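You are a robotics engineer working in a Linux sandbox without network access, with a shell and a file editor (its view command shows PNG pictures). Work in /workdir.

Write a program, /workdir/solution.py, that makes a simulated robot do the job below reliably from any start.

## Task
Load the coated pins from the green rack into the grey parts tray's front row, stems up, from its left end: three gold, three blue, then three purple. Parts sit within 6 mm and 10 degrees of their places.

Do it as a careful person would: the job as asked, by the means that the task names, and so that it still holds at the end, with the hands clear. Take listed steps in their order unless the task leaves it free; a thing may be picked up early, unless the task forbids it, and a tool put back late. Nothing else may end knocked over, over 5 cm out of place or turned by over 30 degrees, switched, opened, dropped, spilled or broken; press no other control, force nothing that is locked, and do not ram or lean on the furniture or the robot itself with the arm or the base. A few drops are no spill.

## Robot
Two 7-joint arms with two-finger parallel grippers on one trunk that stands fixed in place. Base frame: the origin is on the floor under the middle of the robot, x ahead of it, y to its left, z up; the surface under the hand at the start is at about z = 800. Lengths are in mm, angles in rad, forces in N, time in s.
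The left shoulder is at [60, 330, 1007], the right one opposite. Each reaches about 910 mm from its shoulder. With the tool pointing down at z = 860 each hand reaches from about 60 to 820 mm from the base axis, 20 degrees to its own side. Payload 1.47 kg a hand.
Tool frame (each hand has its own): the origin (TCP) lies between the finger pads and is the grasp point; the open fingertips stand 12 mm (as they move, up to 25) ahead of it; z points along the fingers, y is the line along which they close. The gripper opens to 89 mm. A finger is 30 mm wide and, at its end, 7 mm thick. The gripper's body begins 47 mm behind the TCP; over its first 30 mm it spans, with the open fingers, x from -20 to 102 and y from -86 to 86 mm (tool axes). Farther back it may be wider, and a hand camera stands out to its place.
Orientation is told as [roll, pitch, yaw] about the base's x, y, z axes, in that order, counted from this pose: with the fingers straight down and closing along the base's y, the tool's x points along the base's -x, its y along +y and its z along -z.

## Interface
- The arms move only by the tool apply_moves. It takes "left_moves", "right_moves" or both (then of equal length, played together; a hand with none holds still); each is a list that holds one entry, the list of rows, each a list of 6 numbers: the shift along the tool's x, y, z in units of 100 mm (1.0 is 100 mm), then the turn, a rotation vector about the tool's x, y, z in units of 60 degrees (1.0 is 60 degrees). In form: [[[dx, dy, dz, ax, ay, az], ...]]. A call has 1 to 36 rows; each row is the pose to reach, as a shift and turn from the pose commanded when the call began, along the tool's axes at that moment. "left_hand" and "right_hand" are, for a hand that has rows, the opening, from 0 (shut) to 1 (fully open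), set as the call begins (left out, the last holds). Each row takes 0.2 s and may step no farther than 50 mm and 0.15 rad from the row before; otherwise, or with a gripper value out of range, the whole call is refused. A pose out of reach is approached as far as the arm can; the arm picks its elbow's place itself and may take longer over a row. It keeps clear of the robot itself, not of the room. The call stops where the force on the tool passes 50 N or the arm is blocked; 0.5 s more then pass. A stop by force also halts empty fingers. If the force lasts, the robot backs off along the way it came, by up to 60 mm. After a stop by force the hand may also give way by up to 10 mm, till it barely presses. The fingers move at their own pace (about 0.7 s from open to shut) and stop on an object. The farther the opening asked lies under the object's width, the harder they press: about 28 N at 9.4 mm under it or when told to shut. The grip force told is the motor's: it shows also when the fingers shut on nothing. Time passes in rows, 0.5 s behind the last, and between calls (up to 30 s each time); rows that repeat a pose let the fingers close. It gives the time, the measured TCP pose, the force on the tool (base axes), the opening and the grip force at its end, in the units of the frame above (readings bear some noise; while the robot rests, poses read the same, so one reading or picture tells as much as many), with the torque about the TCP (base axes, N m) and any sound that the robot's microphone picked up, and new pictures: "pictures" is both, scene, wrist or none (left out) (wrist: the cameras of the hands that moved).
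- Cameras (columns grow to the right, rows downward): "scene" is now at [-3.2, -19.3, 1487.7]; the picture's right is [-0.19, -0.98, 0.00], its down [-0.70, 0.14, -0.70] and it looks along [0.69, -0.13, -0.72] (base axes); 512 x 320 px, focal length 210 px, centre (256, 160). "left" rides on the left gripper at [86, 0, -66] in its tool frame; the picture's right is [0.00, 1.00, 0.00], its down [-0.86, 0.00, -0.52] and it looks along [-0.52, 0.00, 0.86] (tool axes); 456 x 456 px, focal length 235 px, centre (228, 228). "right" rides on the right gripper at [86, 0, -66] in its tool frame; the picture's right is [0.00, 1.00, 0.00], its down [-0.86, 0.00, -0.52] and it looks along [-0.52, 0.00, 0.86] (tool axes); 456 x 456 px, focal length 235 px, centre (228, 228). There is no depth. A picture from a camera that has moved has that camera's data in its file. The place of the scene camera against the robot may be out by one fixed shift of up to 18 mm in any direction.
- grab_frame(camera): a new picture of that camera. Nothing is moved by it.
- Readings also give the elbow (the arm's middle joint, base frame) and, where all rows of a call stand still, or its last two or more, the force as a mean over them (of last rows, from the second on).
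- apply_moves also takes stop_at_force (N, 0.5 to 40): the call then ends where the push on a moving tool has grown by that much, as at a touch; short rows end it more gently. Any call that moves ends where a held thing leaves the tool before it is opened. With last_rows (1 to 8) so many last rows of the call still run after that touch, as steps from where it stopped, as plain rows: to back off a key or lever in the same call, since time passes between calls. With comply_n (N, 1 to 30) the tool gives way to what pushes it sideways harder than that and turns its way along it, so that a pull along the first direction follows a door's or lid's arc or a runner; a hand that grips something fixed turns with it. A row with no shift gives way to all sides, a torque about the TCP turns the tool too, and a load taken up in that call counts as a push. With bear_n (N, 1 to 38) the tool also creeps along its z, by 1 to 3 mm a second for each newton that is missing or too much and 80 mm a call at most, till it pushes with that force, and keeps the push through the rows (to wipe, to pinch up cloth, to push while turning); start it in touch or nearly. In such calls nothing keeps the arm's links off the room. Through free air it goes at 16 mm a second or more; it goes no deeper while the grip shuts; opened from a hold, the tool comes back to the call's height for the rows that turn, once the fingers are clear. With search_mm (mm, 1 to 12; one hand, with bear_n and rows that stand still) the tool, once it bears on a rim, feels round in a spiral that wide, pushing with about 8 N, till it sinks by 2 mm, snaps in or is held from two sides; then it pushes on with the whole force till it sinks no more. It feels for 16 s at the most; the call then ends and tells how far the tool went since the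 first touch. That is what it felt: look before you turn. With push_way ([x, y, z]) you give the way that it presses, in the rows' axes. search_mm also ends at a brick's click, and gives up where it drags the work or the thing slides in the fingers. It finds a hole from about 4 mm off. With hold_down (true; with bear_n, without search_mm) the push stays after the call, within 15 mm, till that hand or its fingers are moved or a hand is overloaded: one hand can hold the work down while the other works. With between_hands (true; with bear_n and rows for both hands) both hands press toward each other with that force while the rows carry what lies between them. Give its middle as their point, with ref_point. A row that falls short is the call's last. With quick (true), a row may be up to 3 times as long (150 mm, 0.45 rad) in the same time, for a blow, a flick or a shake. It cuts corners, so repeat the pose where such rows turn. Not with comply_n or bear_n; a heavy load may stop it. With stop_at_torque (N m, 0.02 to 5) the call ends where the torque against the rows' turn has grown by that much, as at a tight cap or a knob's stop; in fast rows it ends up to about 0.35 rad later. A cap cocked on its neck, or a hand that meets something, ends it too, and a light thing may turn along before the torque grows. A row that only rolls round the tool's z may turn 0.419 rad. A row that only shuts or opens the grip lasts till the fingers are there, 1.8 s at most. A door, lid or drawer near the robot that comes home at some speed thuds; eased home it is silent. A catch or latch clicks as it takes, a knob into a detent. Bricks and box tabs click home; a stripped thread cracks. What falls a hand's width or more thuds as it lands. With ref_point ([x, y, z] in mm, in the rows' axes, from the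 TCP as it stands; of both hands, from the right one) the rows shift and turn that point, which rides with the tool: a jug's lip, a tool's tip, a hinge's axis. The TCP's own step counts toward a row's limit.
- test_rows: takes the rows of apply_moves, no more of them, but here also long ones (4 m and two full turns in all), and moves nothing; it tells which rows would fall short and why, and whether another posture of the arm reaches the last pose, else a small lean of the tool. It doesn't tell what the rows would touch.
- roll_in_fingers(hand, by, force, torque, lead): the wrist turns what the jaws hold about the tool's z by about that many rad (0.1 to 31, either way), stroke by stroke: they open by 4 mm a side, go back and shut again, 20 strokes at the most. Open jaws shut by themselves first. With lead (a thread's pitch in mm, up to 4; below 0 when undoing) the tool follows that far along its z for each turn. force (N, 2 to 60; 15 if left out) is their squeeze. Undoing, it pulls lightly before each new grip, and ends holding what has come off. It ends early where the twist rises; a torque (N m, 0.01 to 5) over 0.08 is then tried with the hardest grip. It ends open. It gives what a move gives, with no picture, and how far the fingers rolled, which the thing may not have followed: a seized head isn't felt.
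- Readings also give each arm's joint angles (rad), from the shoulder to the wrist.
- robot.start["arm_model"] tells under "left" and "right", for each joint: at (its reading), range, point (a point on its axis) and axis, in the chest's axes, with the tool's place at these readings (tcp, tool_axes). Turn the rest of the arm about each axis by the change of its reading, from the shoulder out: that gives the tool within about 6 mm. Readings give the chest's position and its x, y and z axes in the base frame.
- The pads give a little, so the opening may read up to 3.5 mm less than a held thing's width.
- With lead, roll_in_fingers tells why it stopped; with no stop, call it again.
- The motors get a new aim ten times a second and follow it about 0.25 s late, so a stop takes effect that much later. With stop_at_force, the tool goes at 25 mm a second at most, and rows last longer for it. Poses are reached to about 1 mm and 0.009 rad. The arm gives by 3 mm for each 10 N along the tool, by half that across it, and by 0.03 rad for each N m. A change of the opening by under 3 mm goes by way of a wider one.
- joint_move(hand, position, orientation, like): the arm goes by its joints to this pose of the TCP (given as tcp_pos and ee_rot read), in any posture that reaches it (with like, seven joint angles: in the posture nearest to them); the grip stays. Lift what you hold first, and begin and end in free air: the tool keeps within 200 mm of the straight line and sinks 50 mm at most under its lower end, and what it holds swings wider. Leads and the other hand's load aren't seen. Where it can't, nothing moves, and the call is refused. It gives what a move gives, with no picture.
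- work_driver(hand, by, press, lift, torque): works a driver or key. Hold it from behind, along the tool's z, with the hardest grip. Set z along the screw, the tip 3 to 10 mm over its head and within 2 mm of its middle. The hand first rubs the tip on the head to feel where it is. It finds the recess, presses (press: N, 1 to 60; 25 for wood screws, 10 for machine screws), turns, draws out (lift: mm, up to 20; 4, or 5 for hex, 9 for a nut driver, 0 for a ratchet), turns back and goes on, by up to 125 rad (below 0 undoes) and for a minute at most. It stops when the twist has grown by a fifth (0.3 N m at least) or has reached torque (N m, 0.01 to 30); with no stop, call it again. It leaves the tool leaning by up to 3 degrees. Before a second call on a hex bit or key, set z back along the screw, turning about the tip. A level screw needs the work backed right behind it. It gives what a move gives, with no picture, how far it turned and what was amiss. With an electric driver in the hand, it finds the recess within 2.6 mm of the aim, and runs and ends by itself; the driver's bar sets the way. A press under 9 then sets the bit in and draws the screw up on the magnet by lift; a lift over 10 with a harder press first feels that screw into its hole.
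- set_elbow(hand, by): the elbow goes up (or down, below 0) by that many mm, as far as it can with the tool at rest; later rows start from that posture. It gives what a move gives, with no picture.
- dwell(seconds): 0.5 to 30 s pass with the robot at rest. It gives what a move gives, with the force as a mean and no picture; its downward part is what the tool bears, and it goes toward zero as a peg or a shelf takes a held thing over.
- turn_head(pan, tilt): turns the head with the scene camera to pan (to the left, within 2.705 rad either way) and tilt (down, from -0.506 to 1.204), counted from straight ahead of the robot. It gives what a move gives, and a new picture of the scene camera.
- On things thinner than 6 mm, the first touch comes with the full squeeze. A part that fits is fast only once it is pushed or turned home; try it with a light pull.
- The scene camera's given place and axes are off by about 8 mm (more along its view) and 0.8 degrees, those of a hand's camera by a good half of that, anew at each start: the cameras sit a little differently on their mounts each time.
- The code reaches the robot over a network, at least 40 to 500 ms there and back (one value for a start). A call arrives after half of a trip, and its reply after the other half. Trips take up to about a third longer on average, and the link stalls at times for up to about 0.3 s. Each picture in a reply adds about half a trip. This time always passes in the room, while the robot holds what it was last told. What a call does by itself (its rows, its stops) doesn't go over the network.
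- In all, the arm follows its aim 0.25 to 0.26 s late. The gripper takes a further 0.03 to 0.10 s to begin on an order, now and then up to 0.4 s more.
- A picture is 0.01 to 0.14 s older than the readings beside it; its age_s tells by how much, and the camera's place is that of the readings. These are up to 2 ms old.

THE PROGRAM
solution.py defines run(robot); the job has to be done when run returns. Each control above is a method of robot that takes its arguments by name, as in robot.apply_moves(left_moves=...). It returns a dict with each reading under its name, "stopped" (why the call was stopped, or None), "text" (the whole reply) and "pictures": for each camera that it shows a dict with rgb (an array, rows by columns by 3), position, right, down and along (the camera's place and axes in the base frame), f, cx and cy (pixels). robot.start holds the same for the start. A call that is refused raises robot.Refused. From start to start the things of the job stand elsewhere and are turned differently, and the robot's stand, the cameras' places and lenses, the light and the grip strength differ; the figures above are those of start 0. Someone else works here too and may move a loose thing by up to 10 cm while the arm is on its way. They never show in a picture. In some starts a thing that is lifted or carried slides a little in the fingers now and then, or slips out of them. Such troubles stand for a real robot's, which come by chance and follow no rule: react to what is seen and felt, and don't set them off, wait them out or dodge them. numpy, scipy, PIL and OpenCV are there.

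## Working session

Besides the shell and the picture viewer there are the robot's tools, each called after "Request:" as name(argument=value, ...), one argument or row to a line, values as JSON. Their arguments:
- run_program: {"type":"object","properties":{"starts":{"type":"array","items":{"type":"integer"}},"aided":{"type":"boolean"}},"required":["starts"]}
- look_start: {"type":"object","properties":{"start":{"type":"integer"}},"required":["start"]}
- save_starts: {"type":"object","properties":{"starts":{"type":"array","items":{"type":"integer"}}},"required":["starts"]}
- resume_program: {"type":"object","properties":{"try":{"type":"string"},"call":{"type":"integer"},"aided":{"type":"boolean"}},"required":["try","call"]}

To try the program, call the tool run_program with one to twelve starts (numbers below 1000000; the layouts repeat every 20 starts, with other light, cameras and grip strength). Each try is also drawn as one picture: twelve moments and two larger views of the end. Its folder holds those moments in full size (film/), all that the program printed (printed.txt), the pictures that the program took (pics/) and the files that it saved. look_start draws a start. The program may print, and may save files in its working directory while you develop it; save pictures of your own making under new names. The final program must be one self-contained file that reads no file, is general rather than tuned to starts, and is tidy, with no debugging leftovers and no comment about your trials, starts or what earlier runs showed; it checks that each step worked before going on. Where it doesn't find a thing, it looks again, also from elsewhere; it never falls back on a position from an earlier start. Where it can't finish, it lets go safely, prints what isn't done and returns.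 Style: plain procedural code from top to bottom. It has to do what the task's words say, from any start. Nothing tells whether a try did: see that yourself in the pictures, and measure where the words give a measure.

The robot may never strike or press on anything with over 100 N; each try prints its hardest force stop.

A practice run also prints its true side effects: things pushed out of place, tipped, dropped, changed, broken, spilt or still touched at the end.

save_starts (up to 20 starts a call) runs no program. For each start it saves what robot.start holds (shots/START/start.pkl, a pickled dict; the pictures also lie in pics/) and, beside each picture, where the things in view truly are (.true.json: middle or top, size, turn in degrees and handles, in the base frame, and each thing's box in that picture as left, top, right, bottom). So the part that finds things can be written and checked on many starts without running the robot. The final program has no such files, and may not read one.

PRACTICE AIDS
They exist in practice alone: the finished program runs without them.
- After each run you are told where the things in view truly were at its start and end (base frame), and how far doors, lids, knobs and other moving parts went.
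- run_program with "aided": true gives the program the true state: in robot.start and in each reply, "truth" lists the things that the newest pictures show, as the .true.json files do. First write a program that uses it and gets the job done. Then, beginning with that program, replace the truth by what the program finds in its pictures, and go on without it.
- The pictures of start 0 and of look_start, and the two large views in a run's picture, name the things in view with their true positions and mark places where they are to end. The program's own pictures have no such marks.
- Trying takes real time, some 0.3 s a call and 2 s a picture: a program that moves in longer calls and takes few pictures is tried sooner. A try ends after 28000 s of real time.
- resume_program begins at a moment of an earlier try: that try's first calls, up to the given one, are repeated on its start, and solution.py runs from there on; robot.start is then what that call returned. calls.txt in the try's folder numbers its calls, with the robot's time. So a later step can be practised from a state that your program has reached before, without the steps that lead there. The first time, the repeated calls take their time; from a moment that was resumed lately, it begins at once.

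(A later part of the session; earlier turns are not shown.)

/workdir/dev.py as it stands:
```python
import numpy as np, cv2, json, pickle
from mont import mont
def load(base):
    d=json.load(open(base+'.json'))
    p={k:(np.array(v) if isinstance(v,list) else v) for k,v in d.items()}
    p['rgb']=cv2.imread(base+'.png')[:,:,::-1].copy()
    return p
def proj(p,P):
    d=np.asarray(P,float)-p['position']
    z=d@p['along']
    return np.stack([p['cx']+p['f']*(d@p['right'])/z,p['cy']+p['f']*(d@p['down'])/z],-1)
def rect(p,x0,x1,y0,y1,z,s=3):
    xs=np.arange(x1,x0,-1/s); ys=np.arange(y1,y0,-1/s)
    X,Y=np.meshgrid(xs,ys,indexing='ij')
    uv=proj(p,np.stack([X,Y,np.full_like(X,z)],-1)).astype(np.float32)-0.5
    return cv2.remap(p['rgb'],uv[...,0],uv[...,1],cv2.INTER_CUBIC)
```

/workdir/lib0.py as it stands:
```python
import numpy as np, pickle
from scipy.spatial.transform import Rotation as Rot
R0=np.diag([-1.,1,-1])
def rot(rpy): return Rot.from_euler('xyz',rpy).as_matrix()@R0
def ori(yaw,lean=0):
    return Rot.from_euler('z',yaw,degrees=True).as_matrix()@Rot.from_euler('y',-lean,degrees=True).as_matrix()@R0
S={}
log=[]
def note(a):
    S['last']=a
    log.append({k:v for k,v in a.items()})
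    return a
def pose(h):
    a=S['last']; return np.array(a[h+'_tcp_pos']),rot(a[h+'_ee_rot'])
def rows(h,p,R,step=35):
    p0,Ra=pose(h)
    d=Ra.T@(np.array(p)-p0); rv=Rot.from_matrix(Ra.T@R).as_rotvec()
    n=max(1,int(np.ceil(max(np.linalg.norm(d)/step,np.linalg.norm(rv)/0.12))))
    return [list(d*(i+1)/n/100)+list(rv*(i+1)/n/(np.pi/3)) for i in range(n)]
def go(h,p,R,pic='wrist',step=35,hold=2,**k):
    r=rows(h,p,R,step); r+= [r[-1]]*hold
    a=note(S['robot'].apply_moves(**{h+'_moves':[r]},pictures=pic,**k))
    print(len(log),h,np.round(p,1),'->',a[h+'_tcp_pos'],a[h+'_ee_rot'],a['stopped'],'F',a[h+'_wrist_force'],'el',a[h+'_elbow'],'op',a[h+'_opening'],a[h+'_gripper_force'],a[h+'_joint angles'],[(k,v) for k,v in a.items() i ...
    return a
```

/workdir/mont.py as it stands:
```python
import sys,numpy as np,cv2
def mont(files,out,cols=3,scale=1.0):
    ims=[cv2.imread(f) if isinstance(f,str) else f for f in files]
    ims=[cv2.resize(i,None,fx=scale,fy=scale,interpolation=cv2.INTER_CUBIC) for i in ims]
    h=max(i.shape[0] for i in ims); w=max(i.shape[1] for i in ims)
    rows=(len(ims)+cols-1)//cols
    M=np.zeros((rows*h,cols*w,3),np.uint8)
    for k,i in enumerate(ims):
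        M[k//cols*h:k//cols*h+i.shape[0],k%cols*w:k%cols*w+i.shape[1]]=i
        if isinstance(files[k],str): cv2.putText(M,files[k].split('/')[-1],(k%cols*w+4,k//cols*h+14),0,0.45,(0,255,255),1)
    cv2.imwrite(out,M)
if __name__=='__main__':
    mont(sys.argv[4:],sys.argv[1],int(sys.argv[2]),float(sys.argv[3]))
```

Request:
run_program(
  starts=[1],
  aided=true,
)

```text
start 1: the program ran to its end; ended at 39 s after 22 calls; force stops 0; side effects: none; picture: runs/004_start1/film.png
truly, at the start (base frame, mm): coated pin middle [612.0, 171.0, 840.0], turned -90.0 degrees; coated pin middle [544.0, 171.0, 840.0], turned -90.0 degrees; coated pin middle [680.0, 171.0, 840.0], turned -90.0 degrees; coated pin middle [578.0, 171.0, 840.0], turned -90.0 degrees; coated pin middle [646.0, 171.0, 840.0], turned -90.0 degrees; coated pin middle [544.0, 137.0, 840.0], turned -90.0 degrees; coated pin middle [578.0, 137.0, 840.0], turned -90.0 degrees; coated pin middle [646.0, 137.0, 840.0], turned -90.0 degrees; coated pin middle [612.0, 137.0, 840.0], turned -90.0 degrees; parts tray middle [660.0, -106.0, 820.0], turned -89.0 degrees; pin rack middle [615.0, 270.0, 812.0], turned -90.0 degrees; steel pin middle [724.0, -110.0, 855.0], turned -171.0 degrees; steel pin middle [723.0, -90.0, 855.0], turned 152.0 degrees; steel pin middle [724.0, -131.0, 855.0], turned -134.0 degrees; steel pin middle [723.0, -70.0, 855.0], turned 115.0 degrees; steel pin middle [723.0, -49.0, 855.0], turned 78.0 degrees
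truly, at the end (base frame, mm): coated pin middle [612.0, 171.0, 840.0], turned -90.0 degrees; coated pin middle [544.0, 171.0, 840.0], turned -90.0 degrees; coated pin middle [680.0, 171.0, 840.0], turned -90.0 degrees; coated pin middle [578.0, 171.0, 840.0], turned -90.0 degrees; coated pin middle [646.0, 171.0, 840.0], turned -90.0 degrees; coated pin middle [544.0, 137.0, 840.0], turned -90.0 degrees; coated pin middle [578.0, 137.0, 840.0], turned -90.0 degrees; coated pin middle [646.0, 137.0, 840.0], turned -90.0 degrees; coated pin middle [612.0, 137.0, 840.0], turned -90.0 degrees; infeed rack middle [612.0, 154.0, 812.0], turned -90.0 degrees; pin rack middle [615.0, 270.0, 812.0], turned -90.0 degrees; steel pin middle [753.0, 12.0, 855.0], turned -43.0 degrees; steel pin middle [754.0, -8.0, 855.0], turned -6.0 degrees; steel pin middle [785.0, 13.0, 855.0], turned -53.0 degrees; steel pin middle [786.0, -8.0, 855.0], turned -16.0 degrees; parts tray middle [660.0, -106.0, 820.0], turned -89.0 degrees
9, 2.086, -1.546, 1.817, -3.058] [('left hand out of reach, approached as far as the arm can', 'row 1 (row 1: joint 7 at its end (1 is at the shoulder); short by 5.0 mm and 0.105 rad)')]
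16 left [544 171 870] -> [544.9, 204.7, 930.7] [0.025, -0.264, -0.988] None F [-0.8, 0.1, -0.3] el [263.1, 545.4, 977.7] op 26.9 0.0 [2.168, -1.752, -1.089, 2.086, -1.546, 1.817, -3.058] [('left hand out of reach, approached as far as the arm can', 'row 1 (row 1: joint 7 at its end (1 is at the shoulder); short by 11.0 mm and 0.105 rad)')]
17 left [544 171 870] -> [544.9, 204.7, 930.7] [0.025, -0.264, -0.988] None F [0.3, -0.3, 0.6] el [263.1, 545.4, 977.7] op 0.0 19.4 [2.168, -1.752, -1.089, 2.086, -1.546, 1.817, -3.058] [('left hand out of reach, approached as far as the arm can', 'row 1 (row 1: joint 7 at its end (1 is at the shoulder); short by 11.0 mm and 0.105 rad)')]
18 left [544 171 930] -> [544.9, 204.7, 930.7] [0.025, -0.264, -0.988] None F [0.4, 0.4, 0.1] el [263.1, 545.4, 977.7] op 0.0 19.1 [2.168, -1.752, -1.089, 2.086, -1.546, 1.817, -3.058] [('left hand out of reach, approached as far as the arm can', 'row 1 (row 1: joint 7 at its end (1 is at the shoulder); short by 6.0 mm and 0.105 rad)')]
19 left [536  12 930] -> [544.0, 203.1, 930.4] [0.028, -0.258, -0.995] None F [-0.2, -0.7, 0.2] el [263.3, 546.6, 979.0] op 0.0 19.5 [2.171, -1.747, -1.093, 2.086, -1.545, 1.819, -3.06] [('left hand out of reach, approached as far as the arm can', 'row 1 (row 1: joint 7 at its end (1 is at the shoulder); short by 30.0 mm and 0.105 rad)')]
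20 left [536  12 910] -> [542.7, 191.1, 928.1] [0.026, -0.242, -1.017] None F [0.0, 0.5, 0.0] el [270.8, 539.4, 980.7] op 0.0 19.6 [2.203, -1.728, -1.103, 2.07, -1.538, 1.817, -3.06] [('left hand out of reach, approached as far as the arm can', 'row 1 (row 1: joint 7 at its end (1 is at the shoulder); short by 20.0 mm and 0.07 rad)')]
21 left [536  12 880] -> [541.9, 189.0, 926.6] [0.028, -0.237, -1.024] None F [-0.3, -0.8, 1.0] el [273.4, 534.7, 979.9] op 0.0 19.0 [2.213, -1.738, -1.1, 2.07, -1.546, 1.831, -3.061] [('left hand out of reach, approached as far as the arm can', 'row 1 (row 1: joint 7 at its end (1 is at the shoulder); short by 29.0 mm and 0.087 rad)')]
left hand would fall short: row 6, 7, 8, 9, 10, 11, 12, 13, 14 (row 6: joint 7 at its end (1 is at the shoulder); short by 12.0 mm and 0.017 rad; no clear posture reaches the last pose from here; it does with the tool turned by [0.0, -0.489, 0.175] rad about the base axes)
```

```bash
cd /workdir; cut -c1-330 runs/004_start1/printed.txt | head -16; python3 mont.py m.png 4 1 runs/004_start1/pics/*scene.png;  python3 mont.py m2.png 3 1.4 $(ls runs/004_start1/pics/*left.png | sed -n 2,10p)
```

```text
1 right [ 330 -330 1120] -> [329.8, -331.8, 1120.2] [0.0, 0.0, 0.0] None F [-0.5, 0.6, -0.6] el [-54.2, -465.6, 1249.0] op 88.9 0.1 [0.747, -0.791, -0.431, 2.169, -0.304, 1.709, -2.751] []
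2 left [ 330  330 1120] -> [329.9, 329.4, 1120.1] [0.0, 0.0, 0.0] None F [0.3, 0.3, -0.1] el [1.3, 543.7, 1208.6] op 89.0 0.0 [1.173, -0.969, -0.586, 2.143, -0.494, 1.843, -2.473] []
8 left [520 170 980] -> [520.5, 171.8, 979.7] [0.0, 0.0, 0.0] None F [-1.2, -0.2, -0.1] el [154.8, 382.2, 1285.9] op 89.0 0.0 [2.133, -0.304, -1.676, 1.936, -0.326, 1.192, -2.566] []
9 left [560 155 940] -> [558.9, 155.0, 940.0] [0.0, 0.0, 0.0] None F [0.1, -0.3, -0.1] el [211.0, 387.6, 1255.9] op 89.0 0.0 [2.454, -0.494, -1.934, 1.826, -0.501, 1.176, -2.457] []
10 left [500 171 900] -> [500.0, 170.8, 900.2] [0.0, -0.522, 0.002] None F [0.4, 0.2, -0.3] el [96.0, 376.6, 1299.5] op 89.0 0.1 [1.384, -0.227, -1.042, 2.52, -1.033, 0.407, -1.934] []
11 left [490 171 880] -> [489.9, 171.5, 879.5] [0.005, -0.871, -0.009] None F [0.2, 0.6, -0.5] el [93.2, 353.8, 1301.5] op 89.0 0.1 [1.248, -0.154, -0.873, 2.595, -2.089, 0.422, -0.859] []
12 left [520 200 930] -> [521.3, 199.2, 930.5] [-0.002, -0.356, -0.783] None F [0.5, -0.1, -0.1] el [143.9, 528.0, 1214.1] op 89.0 0.0 [1.74, -0.824, -1.389, 2.309, -0.913, 0.848, -3.067] []
13 left [612 220 930] -> [544.8, 204.9, 930.8] [0.03, -0.269, -0.99] None F [0.4, -1.2, -0.6] el [262.0, 547.7, 974.1] op 89.0 0.1 [2.164, -1.756, -1.089, 2.093, -1.552, 1.815, -3.06] [('left hand out of reach, approached as far as the arm can', 'row 3 (row 3: joint 7 at its end (1 is at the shoulder); short by 11.0 mm and 0.105
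14 left [612 220 910] -> [544.7, 204.7, 930.7] [0.031, -0.266, -0.99] None F [0.3, -1.0, 0.0] el [262.0, 547.7, 974.1] op 89.0 0.1 [2.164, -1.754, -1.089, 2.093, -1.552, 1.815, -3.058] [('left hand out of reach, approached as far as the arm can', 'row 1 (row 1: joint 7 at its end (1 is at the shoulder); short by 11.0 mm and 0.10
15 left [544 171 930] -> [544.9, 204.7, 930.7] [0.025, -0.264, -0.988] None F [-0.5, 0.1, -0.5] el [263.1, 545.4, 977.7] op 26.9 0.0 [2.168, -1.752, -1.089, 2.086, -1.546, 1.817, -3.058] [('left hand out of reach, approached as far as the arm can', 'row 1 (row 1: joint 7 at its end (1 is at the shoulder); short by 5.0 mm and 0.1
16 left [544 171 870] -> [544.9, 204.7, 930.7] [0.025, -0.264, -0.988] None F [-0.8, 0.1, -0.3] el [263.1, 545.4, 977.7] op 26.9 0.0 [2.168, -1.752, -1.089, 2.086, -1.546, 1.817, -3.058] [('left hand out of reach, approached as far as the arm can', 'row 1 (row 1: joint 7 at its end (1 is at the shoulder); short by 11.0 mm and 0.
17 left [544 171 870] -> [544.9, 204.7, 930.7] [0.025, -0.264, -0.988] None F [0.3, -0.3, 0.6] el [263.1, 545.4, 977.7] op 0.0 19.4 [2.168, -1.752, -1.089, 2.086, -1.546, 1.817, -3.058] [('left hand out of reach, approached as far as the arm can', 'row 1 (row 1: joint 7 at its end (1 is at the shoulder); short by 11.0 mm and 0.1
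18 left [544 171 930] -> [544.9, 204.7, 930.7] [0.025, -0.264, -0.988] None F [0.4, 0.4, 0.1] el [263.1, 545.4, 977.7] op 0.0 19.1 [2.168, -1.752, -1.089, 2.086, -1.546, 1.817, -3.058] [('left hand out of reach, approached as far as the arm can', 'row 1 (row 1: joint 7 at its end (1 is at the shoulder); short by 6.0 mm and 0.105
19 left [536  12 930] -> [544.0, 203.1, 930.4] [0.028, -0.258, -0.995] None F [-0.2, -0.7, 0.2] el [263.3, 546.6, 979.0] op 0.0 19.5 [2.171, -1.747, -1.093, 2.086, -1.545, 1.819, -3.06] [('left hand out of reach, approached as far as the arm can', 'row 1 (row 1: joint 7 at its end (1 is at the shoulder); short by 30.0 mm and 0.1
20 left [536  12 910] -> [542.7, 191.1, 928.1] [0.026, -0.242, -1.017] None F [0.0, 0.5, 0.0] el [270.8, 539.4, 980.7] op 0.0 19.6 [2.203, -1.728, -1.103, 2.07, -1.538, 1.817, -3.06] [('left hand out of reach, approached as far as the arm can', 'row 1 (row 1: joint 7 at its end (1 is at the shoulder); short by 20.0 mm and 0.07 r
21 left [536  12 880] -> [541.9, 189.0, 926.6] [0.028, -0.237, -1.024] None F [-0.3, -0.8, 1.0] el [273.4, 534.7, 979.9] op 0.0 19.0 [2.213, -1.738, -1.1, 2.07, -1.546, 1.831, -3.061] [('left hand out of reach, approached as far as the arm can', 'row 1 (row 1: joint 7 at its end (1 is at the shoulder); short by 29.0 mm and 0.087
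```

View /workdir/m.png

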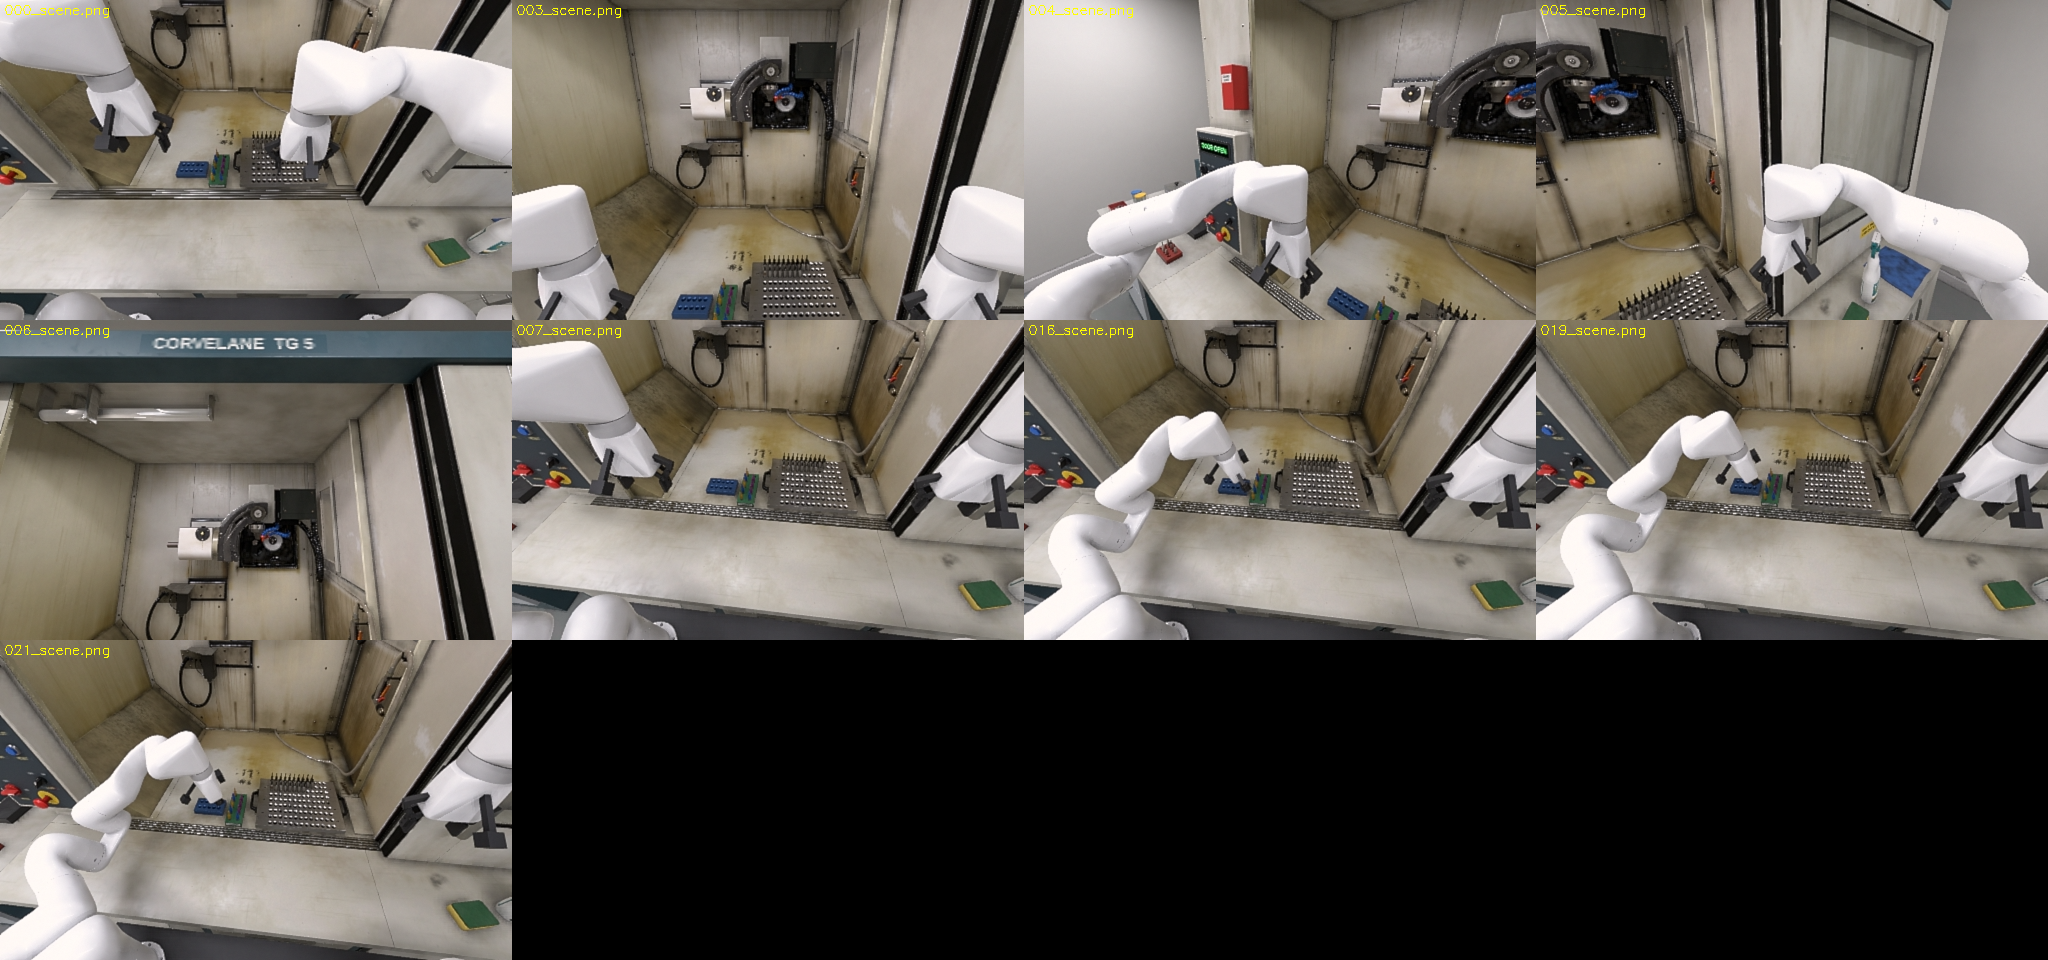

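View /workdir/m2.png

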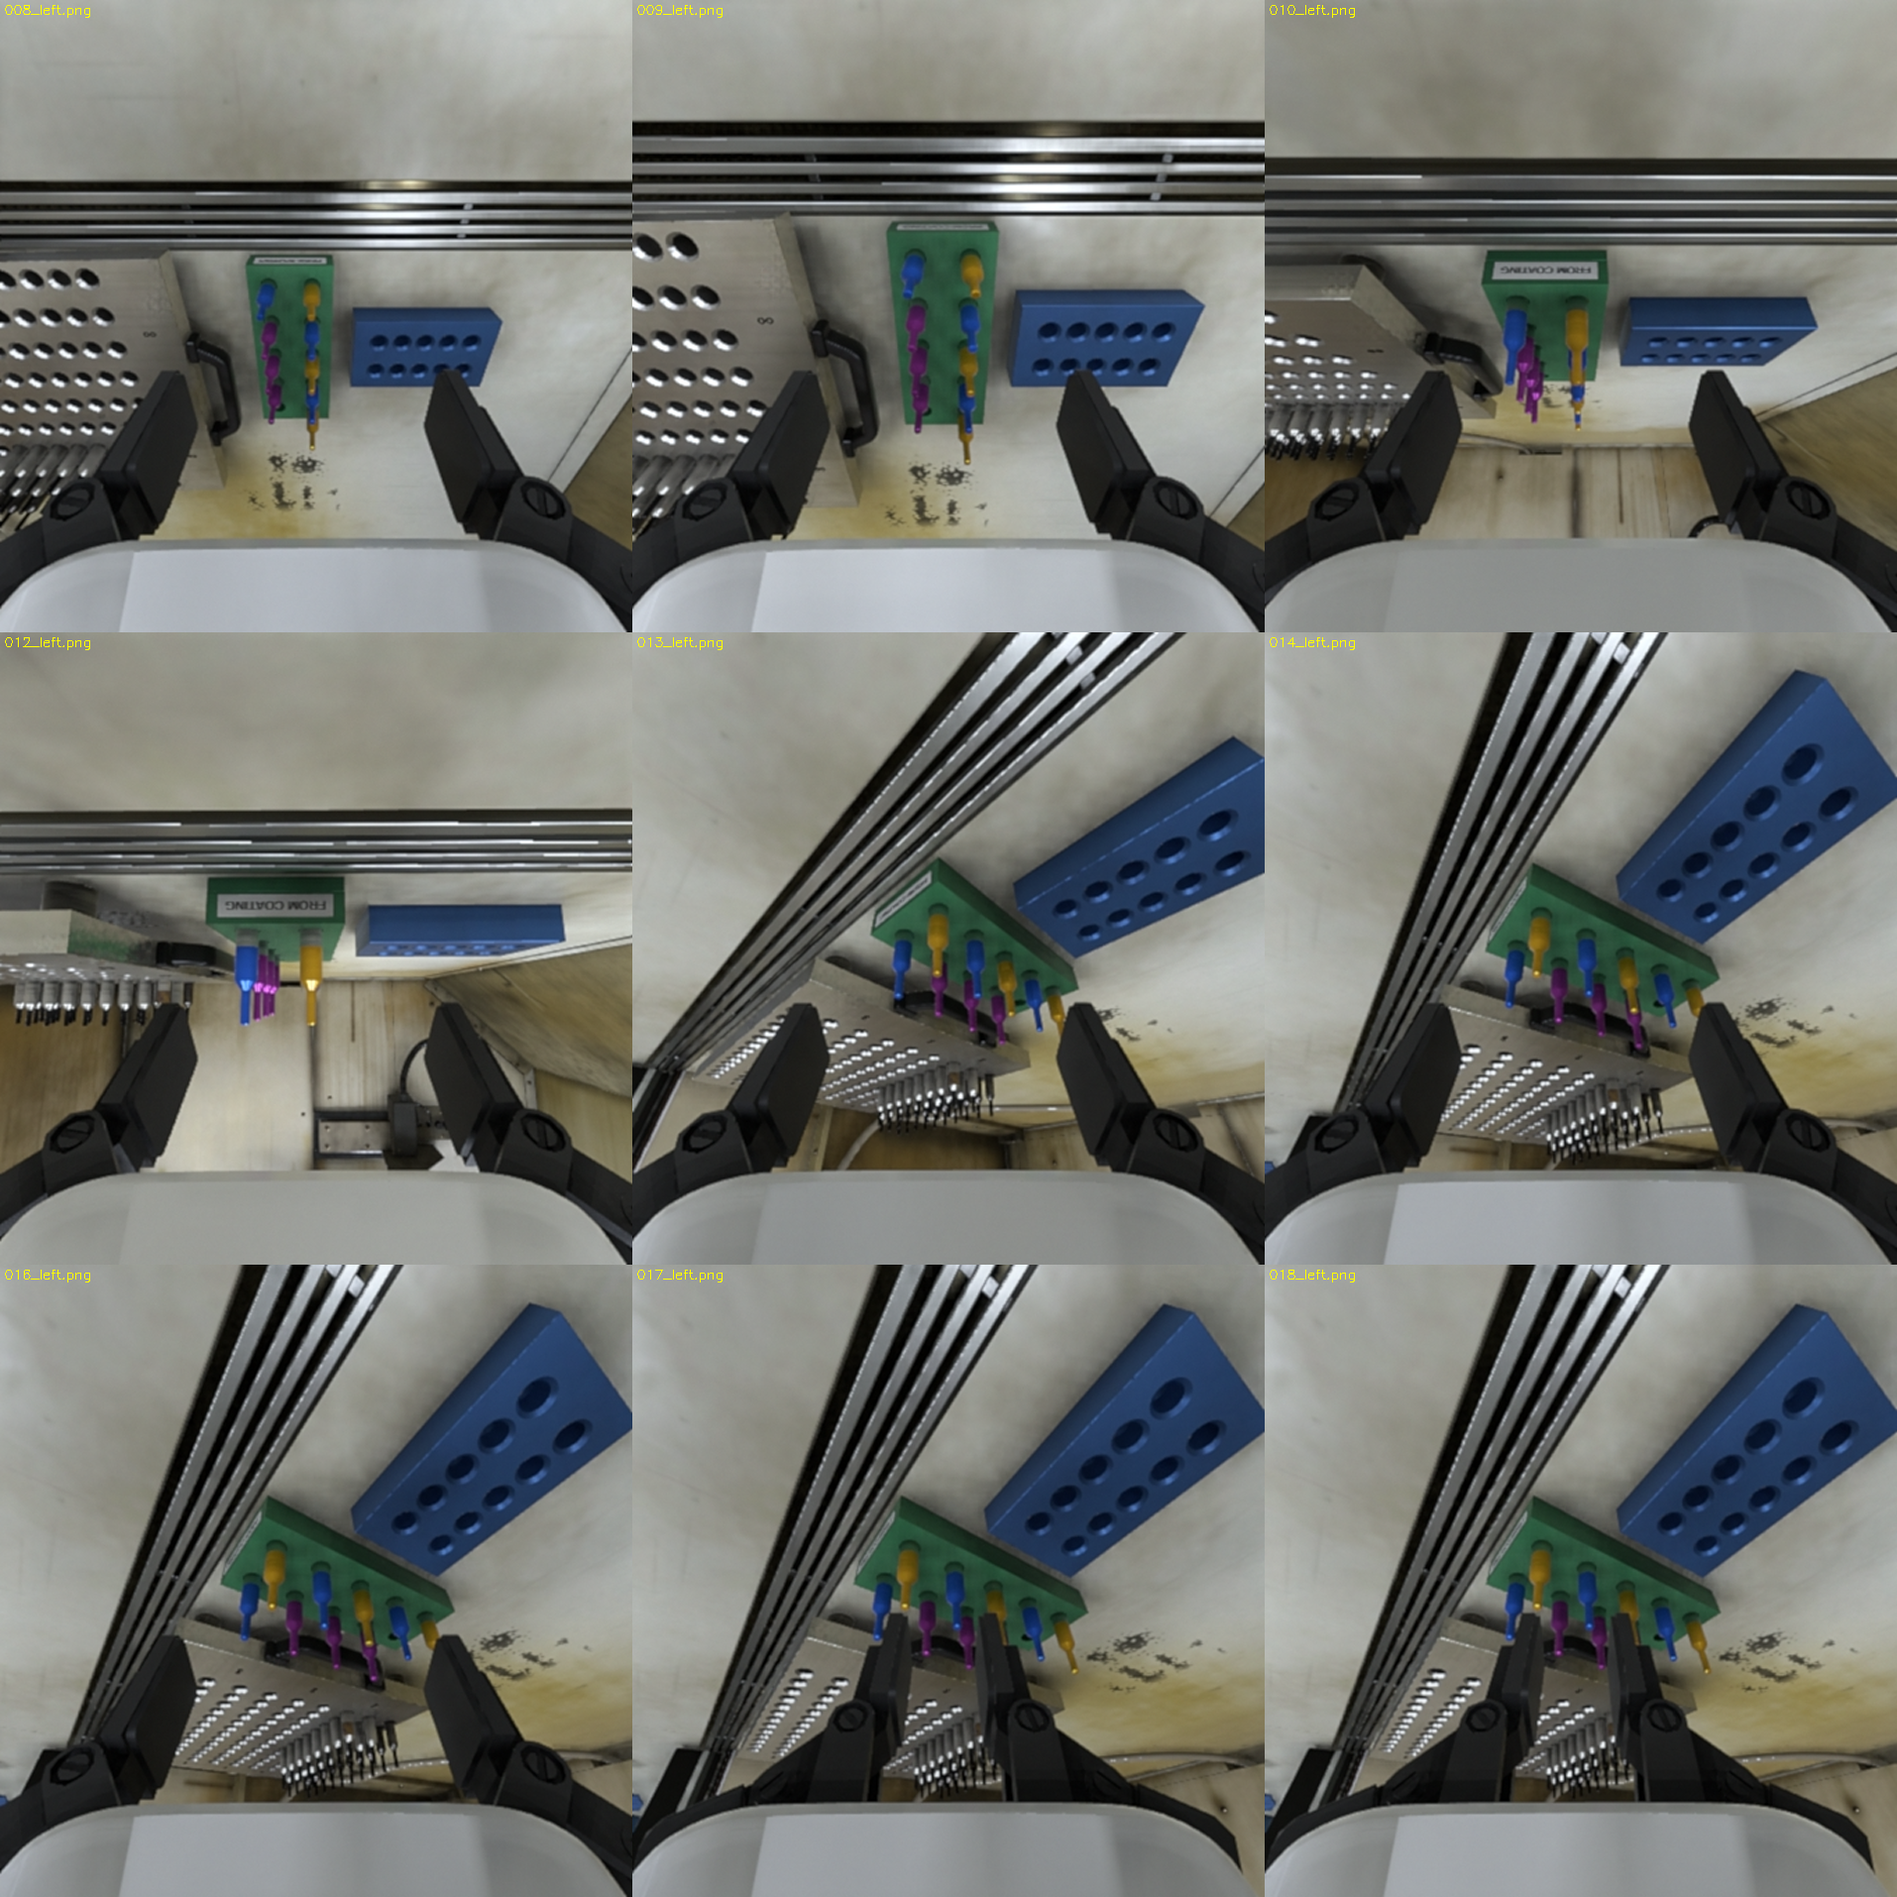

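```bash
cd /workdir; python3 - <<'E'
from dev import *
from lib0 import rot
np.set_printoptions(precision=3,suppress=True,linewidth=200)
ims=[]
for s in range(20):
    st=pickle.load(open(f'shots/{s}/start.pkl','rb'))
    o=[]
    for h in ('left','right'):
        p=st['pictures'][h]; R=rot(st[h+'_ee_rot'])
        o+=[R.T@(p['position']-st[h+'_tcp_pos']),R.T@p['along'],p['rgb'].shape[:2]]
    print(s,*o,st['pictures']['scene']['position'],st['pictures']['scene']['rgb'].shape)
    ims.append(st['pictures']['left']['rgb'][:,:,::-1].copy())
mont(ims,'m.png',5,0.8)
p=load('runs/004_start1/pics/012_left')
cv2.imwrite('m2.png',cv2.resize(p['rgb'][160:300,130:270,::-1],None,fx=7,fy=7,interpolation=cv2.INTER_CUBIC))
print({k:v for k,v in p.items() if k!='rgb'})
for z in (824,830,835,840,845,850,855,860,873): print(z,(proj(p,[544,171,z])-[130,160])*7)
E
```

```text
0 [ 86.1  -0.2 -66.2] [-0.516 -0.001  0.856] (456, 456) [ 86.699  -0.673 -67.2  ] [-0.516 -0.     0.857] (456, 456) [  -3.2  -19.3 1487.7] (320, 512, 3)
1 [ 84.5  -0.3 -63.9] [-0.517  0.     0.856] (456, 456) [ 87.2   0.  -67.5] [-0.517  0.     0.856] (456, 456) [  -1.8    0.1 1487.1] (320, 512, 3)
2 [ 86.4  -0.4 -66.4] [-0.517 -0.001  0.856] (456, 456) [ 88.2   0.8 -67.3] [-0.517 -0.001  0.856] (456, 456) [  -1.3  -15.2 1489.4] (320, 512, 3)
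3 [ 86.7   0.  -66.2] [-0.516  0.001  0.857] (456, 456) [ 86.1   1.3 -67.6] [-0.516  0.001  0.857] (456, 456) [   0.4    6.3 1490.6] (320, 512, 3)
4 [ 86.6  -0.2 -66.6] [-0.517  0.     0.856] (456, 456) [ 87.4   1.2 -67.2] [-0.517  0.     0.856] (456, 456) [  -1.8  -11.7 1488.1] (320, 512, 3)
5 [ 86.   -0.2 -66.5] [-0.516  0.001  0.856] (456, 456) [ 87.3  -0.1 -67. ] [-0.517 -0.     0.856] (456, 456) [  -2.2    8.9 1487.1] (320, 512, 3)
6 [ 86.9   0.2 -66.2] [-0.516 -0.     0.856] (456, 456) [ 86.    1.3 -67.7] [-0.517 -0.     0.856] (456, 456) [   0.5   -8.5 1491. ] (320, 512, 3)
7 [ 86.1   0.1 -66.5] [-0.516  0.001  0.856] (456, 456) [ 86.9  -0.7 -67.1] [-0.517  0.001  0.856] (456, 456) [  10.8    5.4 1511.4] (320, 512, 3)
8 [ 87.3   0.5 -66.2] [-0.517  0.     0.856] (456, 456) [ 86.1   0.7 -67.2] [-0.518  0.     0.856] (456, 456) [  -3.    -6.9 1485.6] (320, 512, 3)
9 [ 85.7  -0.2 -66.1] [-0.518  0.001  0.856] (456, 456) [ 87.4  -1.  -67.5] [-0.518  0.001  0.856] (456, 456) [  -2.5   -2.2 1485.9] (320, 512, 3)
10 [ 86.9   0.  -66.7] [-0.516 -0.001  0.856] (456, 456) [ 85.7   1.1 -68. ] [-0.516 -0.001  0.856] (456, 456) [  -1.4  -14.3 1489.2] (320, 512, 3)
11 [ 86.2   0.4 -66.4] [-0.517  0.     0.856] (456, 456) [ 86.1  -0.7 -67.6] [-0.517 -0.     0.856] (456, 456) [   0.4    4.4 1490.6] (320, 512, 3)
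12 [ 86.5  -0.5 -66.3] [-0.517 -0.001  0.856] (456, 456) [ 87.5   0.3 -67.3] [-0.516 -0.001  0.856] (456, 456) [  -1.5    0.5 1487.5] (320, 512, 3)
13 [ 86.8   0.2 -66.1] [-0.517 -0.001  0.856] (456, 456) [ 85.7   1.  -67.8] [-0.517 -0.001  0.856] (456, 456) [   0.    -1.7 1489.8] (320, 512, 3)
14 [ 87.   -0.2 -66.4] [-0.517  0.001  0.856] (456, 456) [ 86.2   1.4 -67.8] [-0.516  0.001  0.856] (456, 456) [   0.5    4.3 1490.7] (320, 512, 3)
15 [ 86.9   0.  -66.4] [-0.517  0.001  0.856] (456, 456) [ 86.    1.  -67.5] [-0.517  0.001  0.856] (456, 456) [  -2.5  -16.6 1488.1] (320, 512, 3)
16 [ 86.6   0.1 -66.6] [-0.518 -0.     0.856] (456, 456) [ 85.6   1.3 -68. ] [-0.518 -0.001  0.856] (456, 456) [   0.4   -2.5 1490.4] (320, 512, 3)
17 [ 86.1   0.2 -66.1] [-0.518 -0.     0.855] (456, 456) [ 87.2  -0.4 -67.4] [-0.518 -0.001  0.856] (456, 456) [  -1.3  -13.3 1489.2] (320, 512, 3)
18 [ 86.267  -0.4   -66.573] [-0.517  0.001  0.856] (456, 456) [ 86.4   1.3 -67.8] [-0.516  0.     0.856] (456, 456) [   0.5    4.2 1490.6] (320, 512, 3)
19 [ 86.2  -0.2 -66.4] [-0.519 -0.001  0.855] (456, 456) [ 88.3  -0.9 -67. ] [-0.518 -0.     0.855] (456, 456) [  -0.1    6.9 1490. ] (320, 512, 3)
{'position': array([386.9, 171.9, 855.6]), 'right': array([0.004, 1.   , 0.003]), 'down': array([ 0.155, -0.004,  0.988]), 'along': array([ 0.988, -0.004, -0.155]), 'f': 234.9, 'cx': 228.0, 'cy': 228.0, 'age_s': 0.031}
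824 [682.689 404.991]
830 [682.861 465.814]
835 [683.007 517.043]
840 [683.154 568.776]
845 [683.302 621.018]
850 [683.452 673.778]
855 [683.604 727.062]
860 [683.757 780.88 ]
873 [684.162 923.36 ]
```

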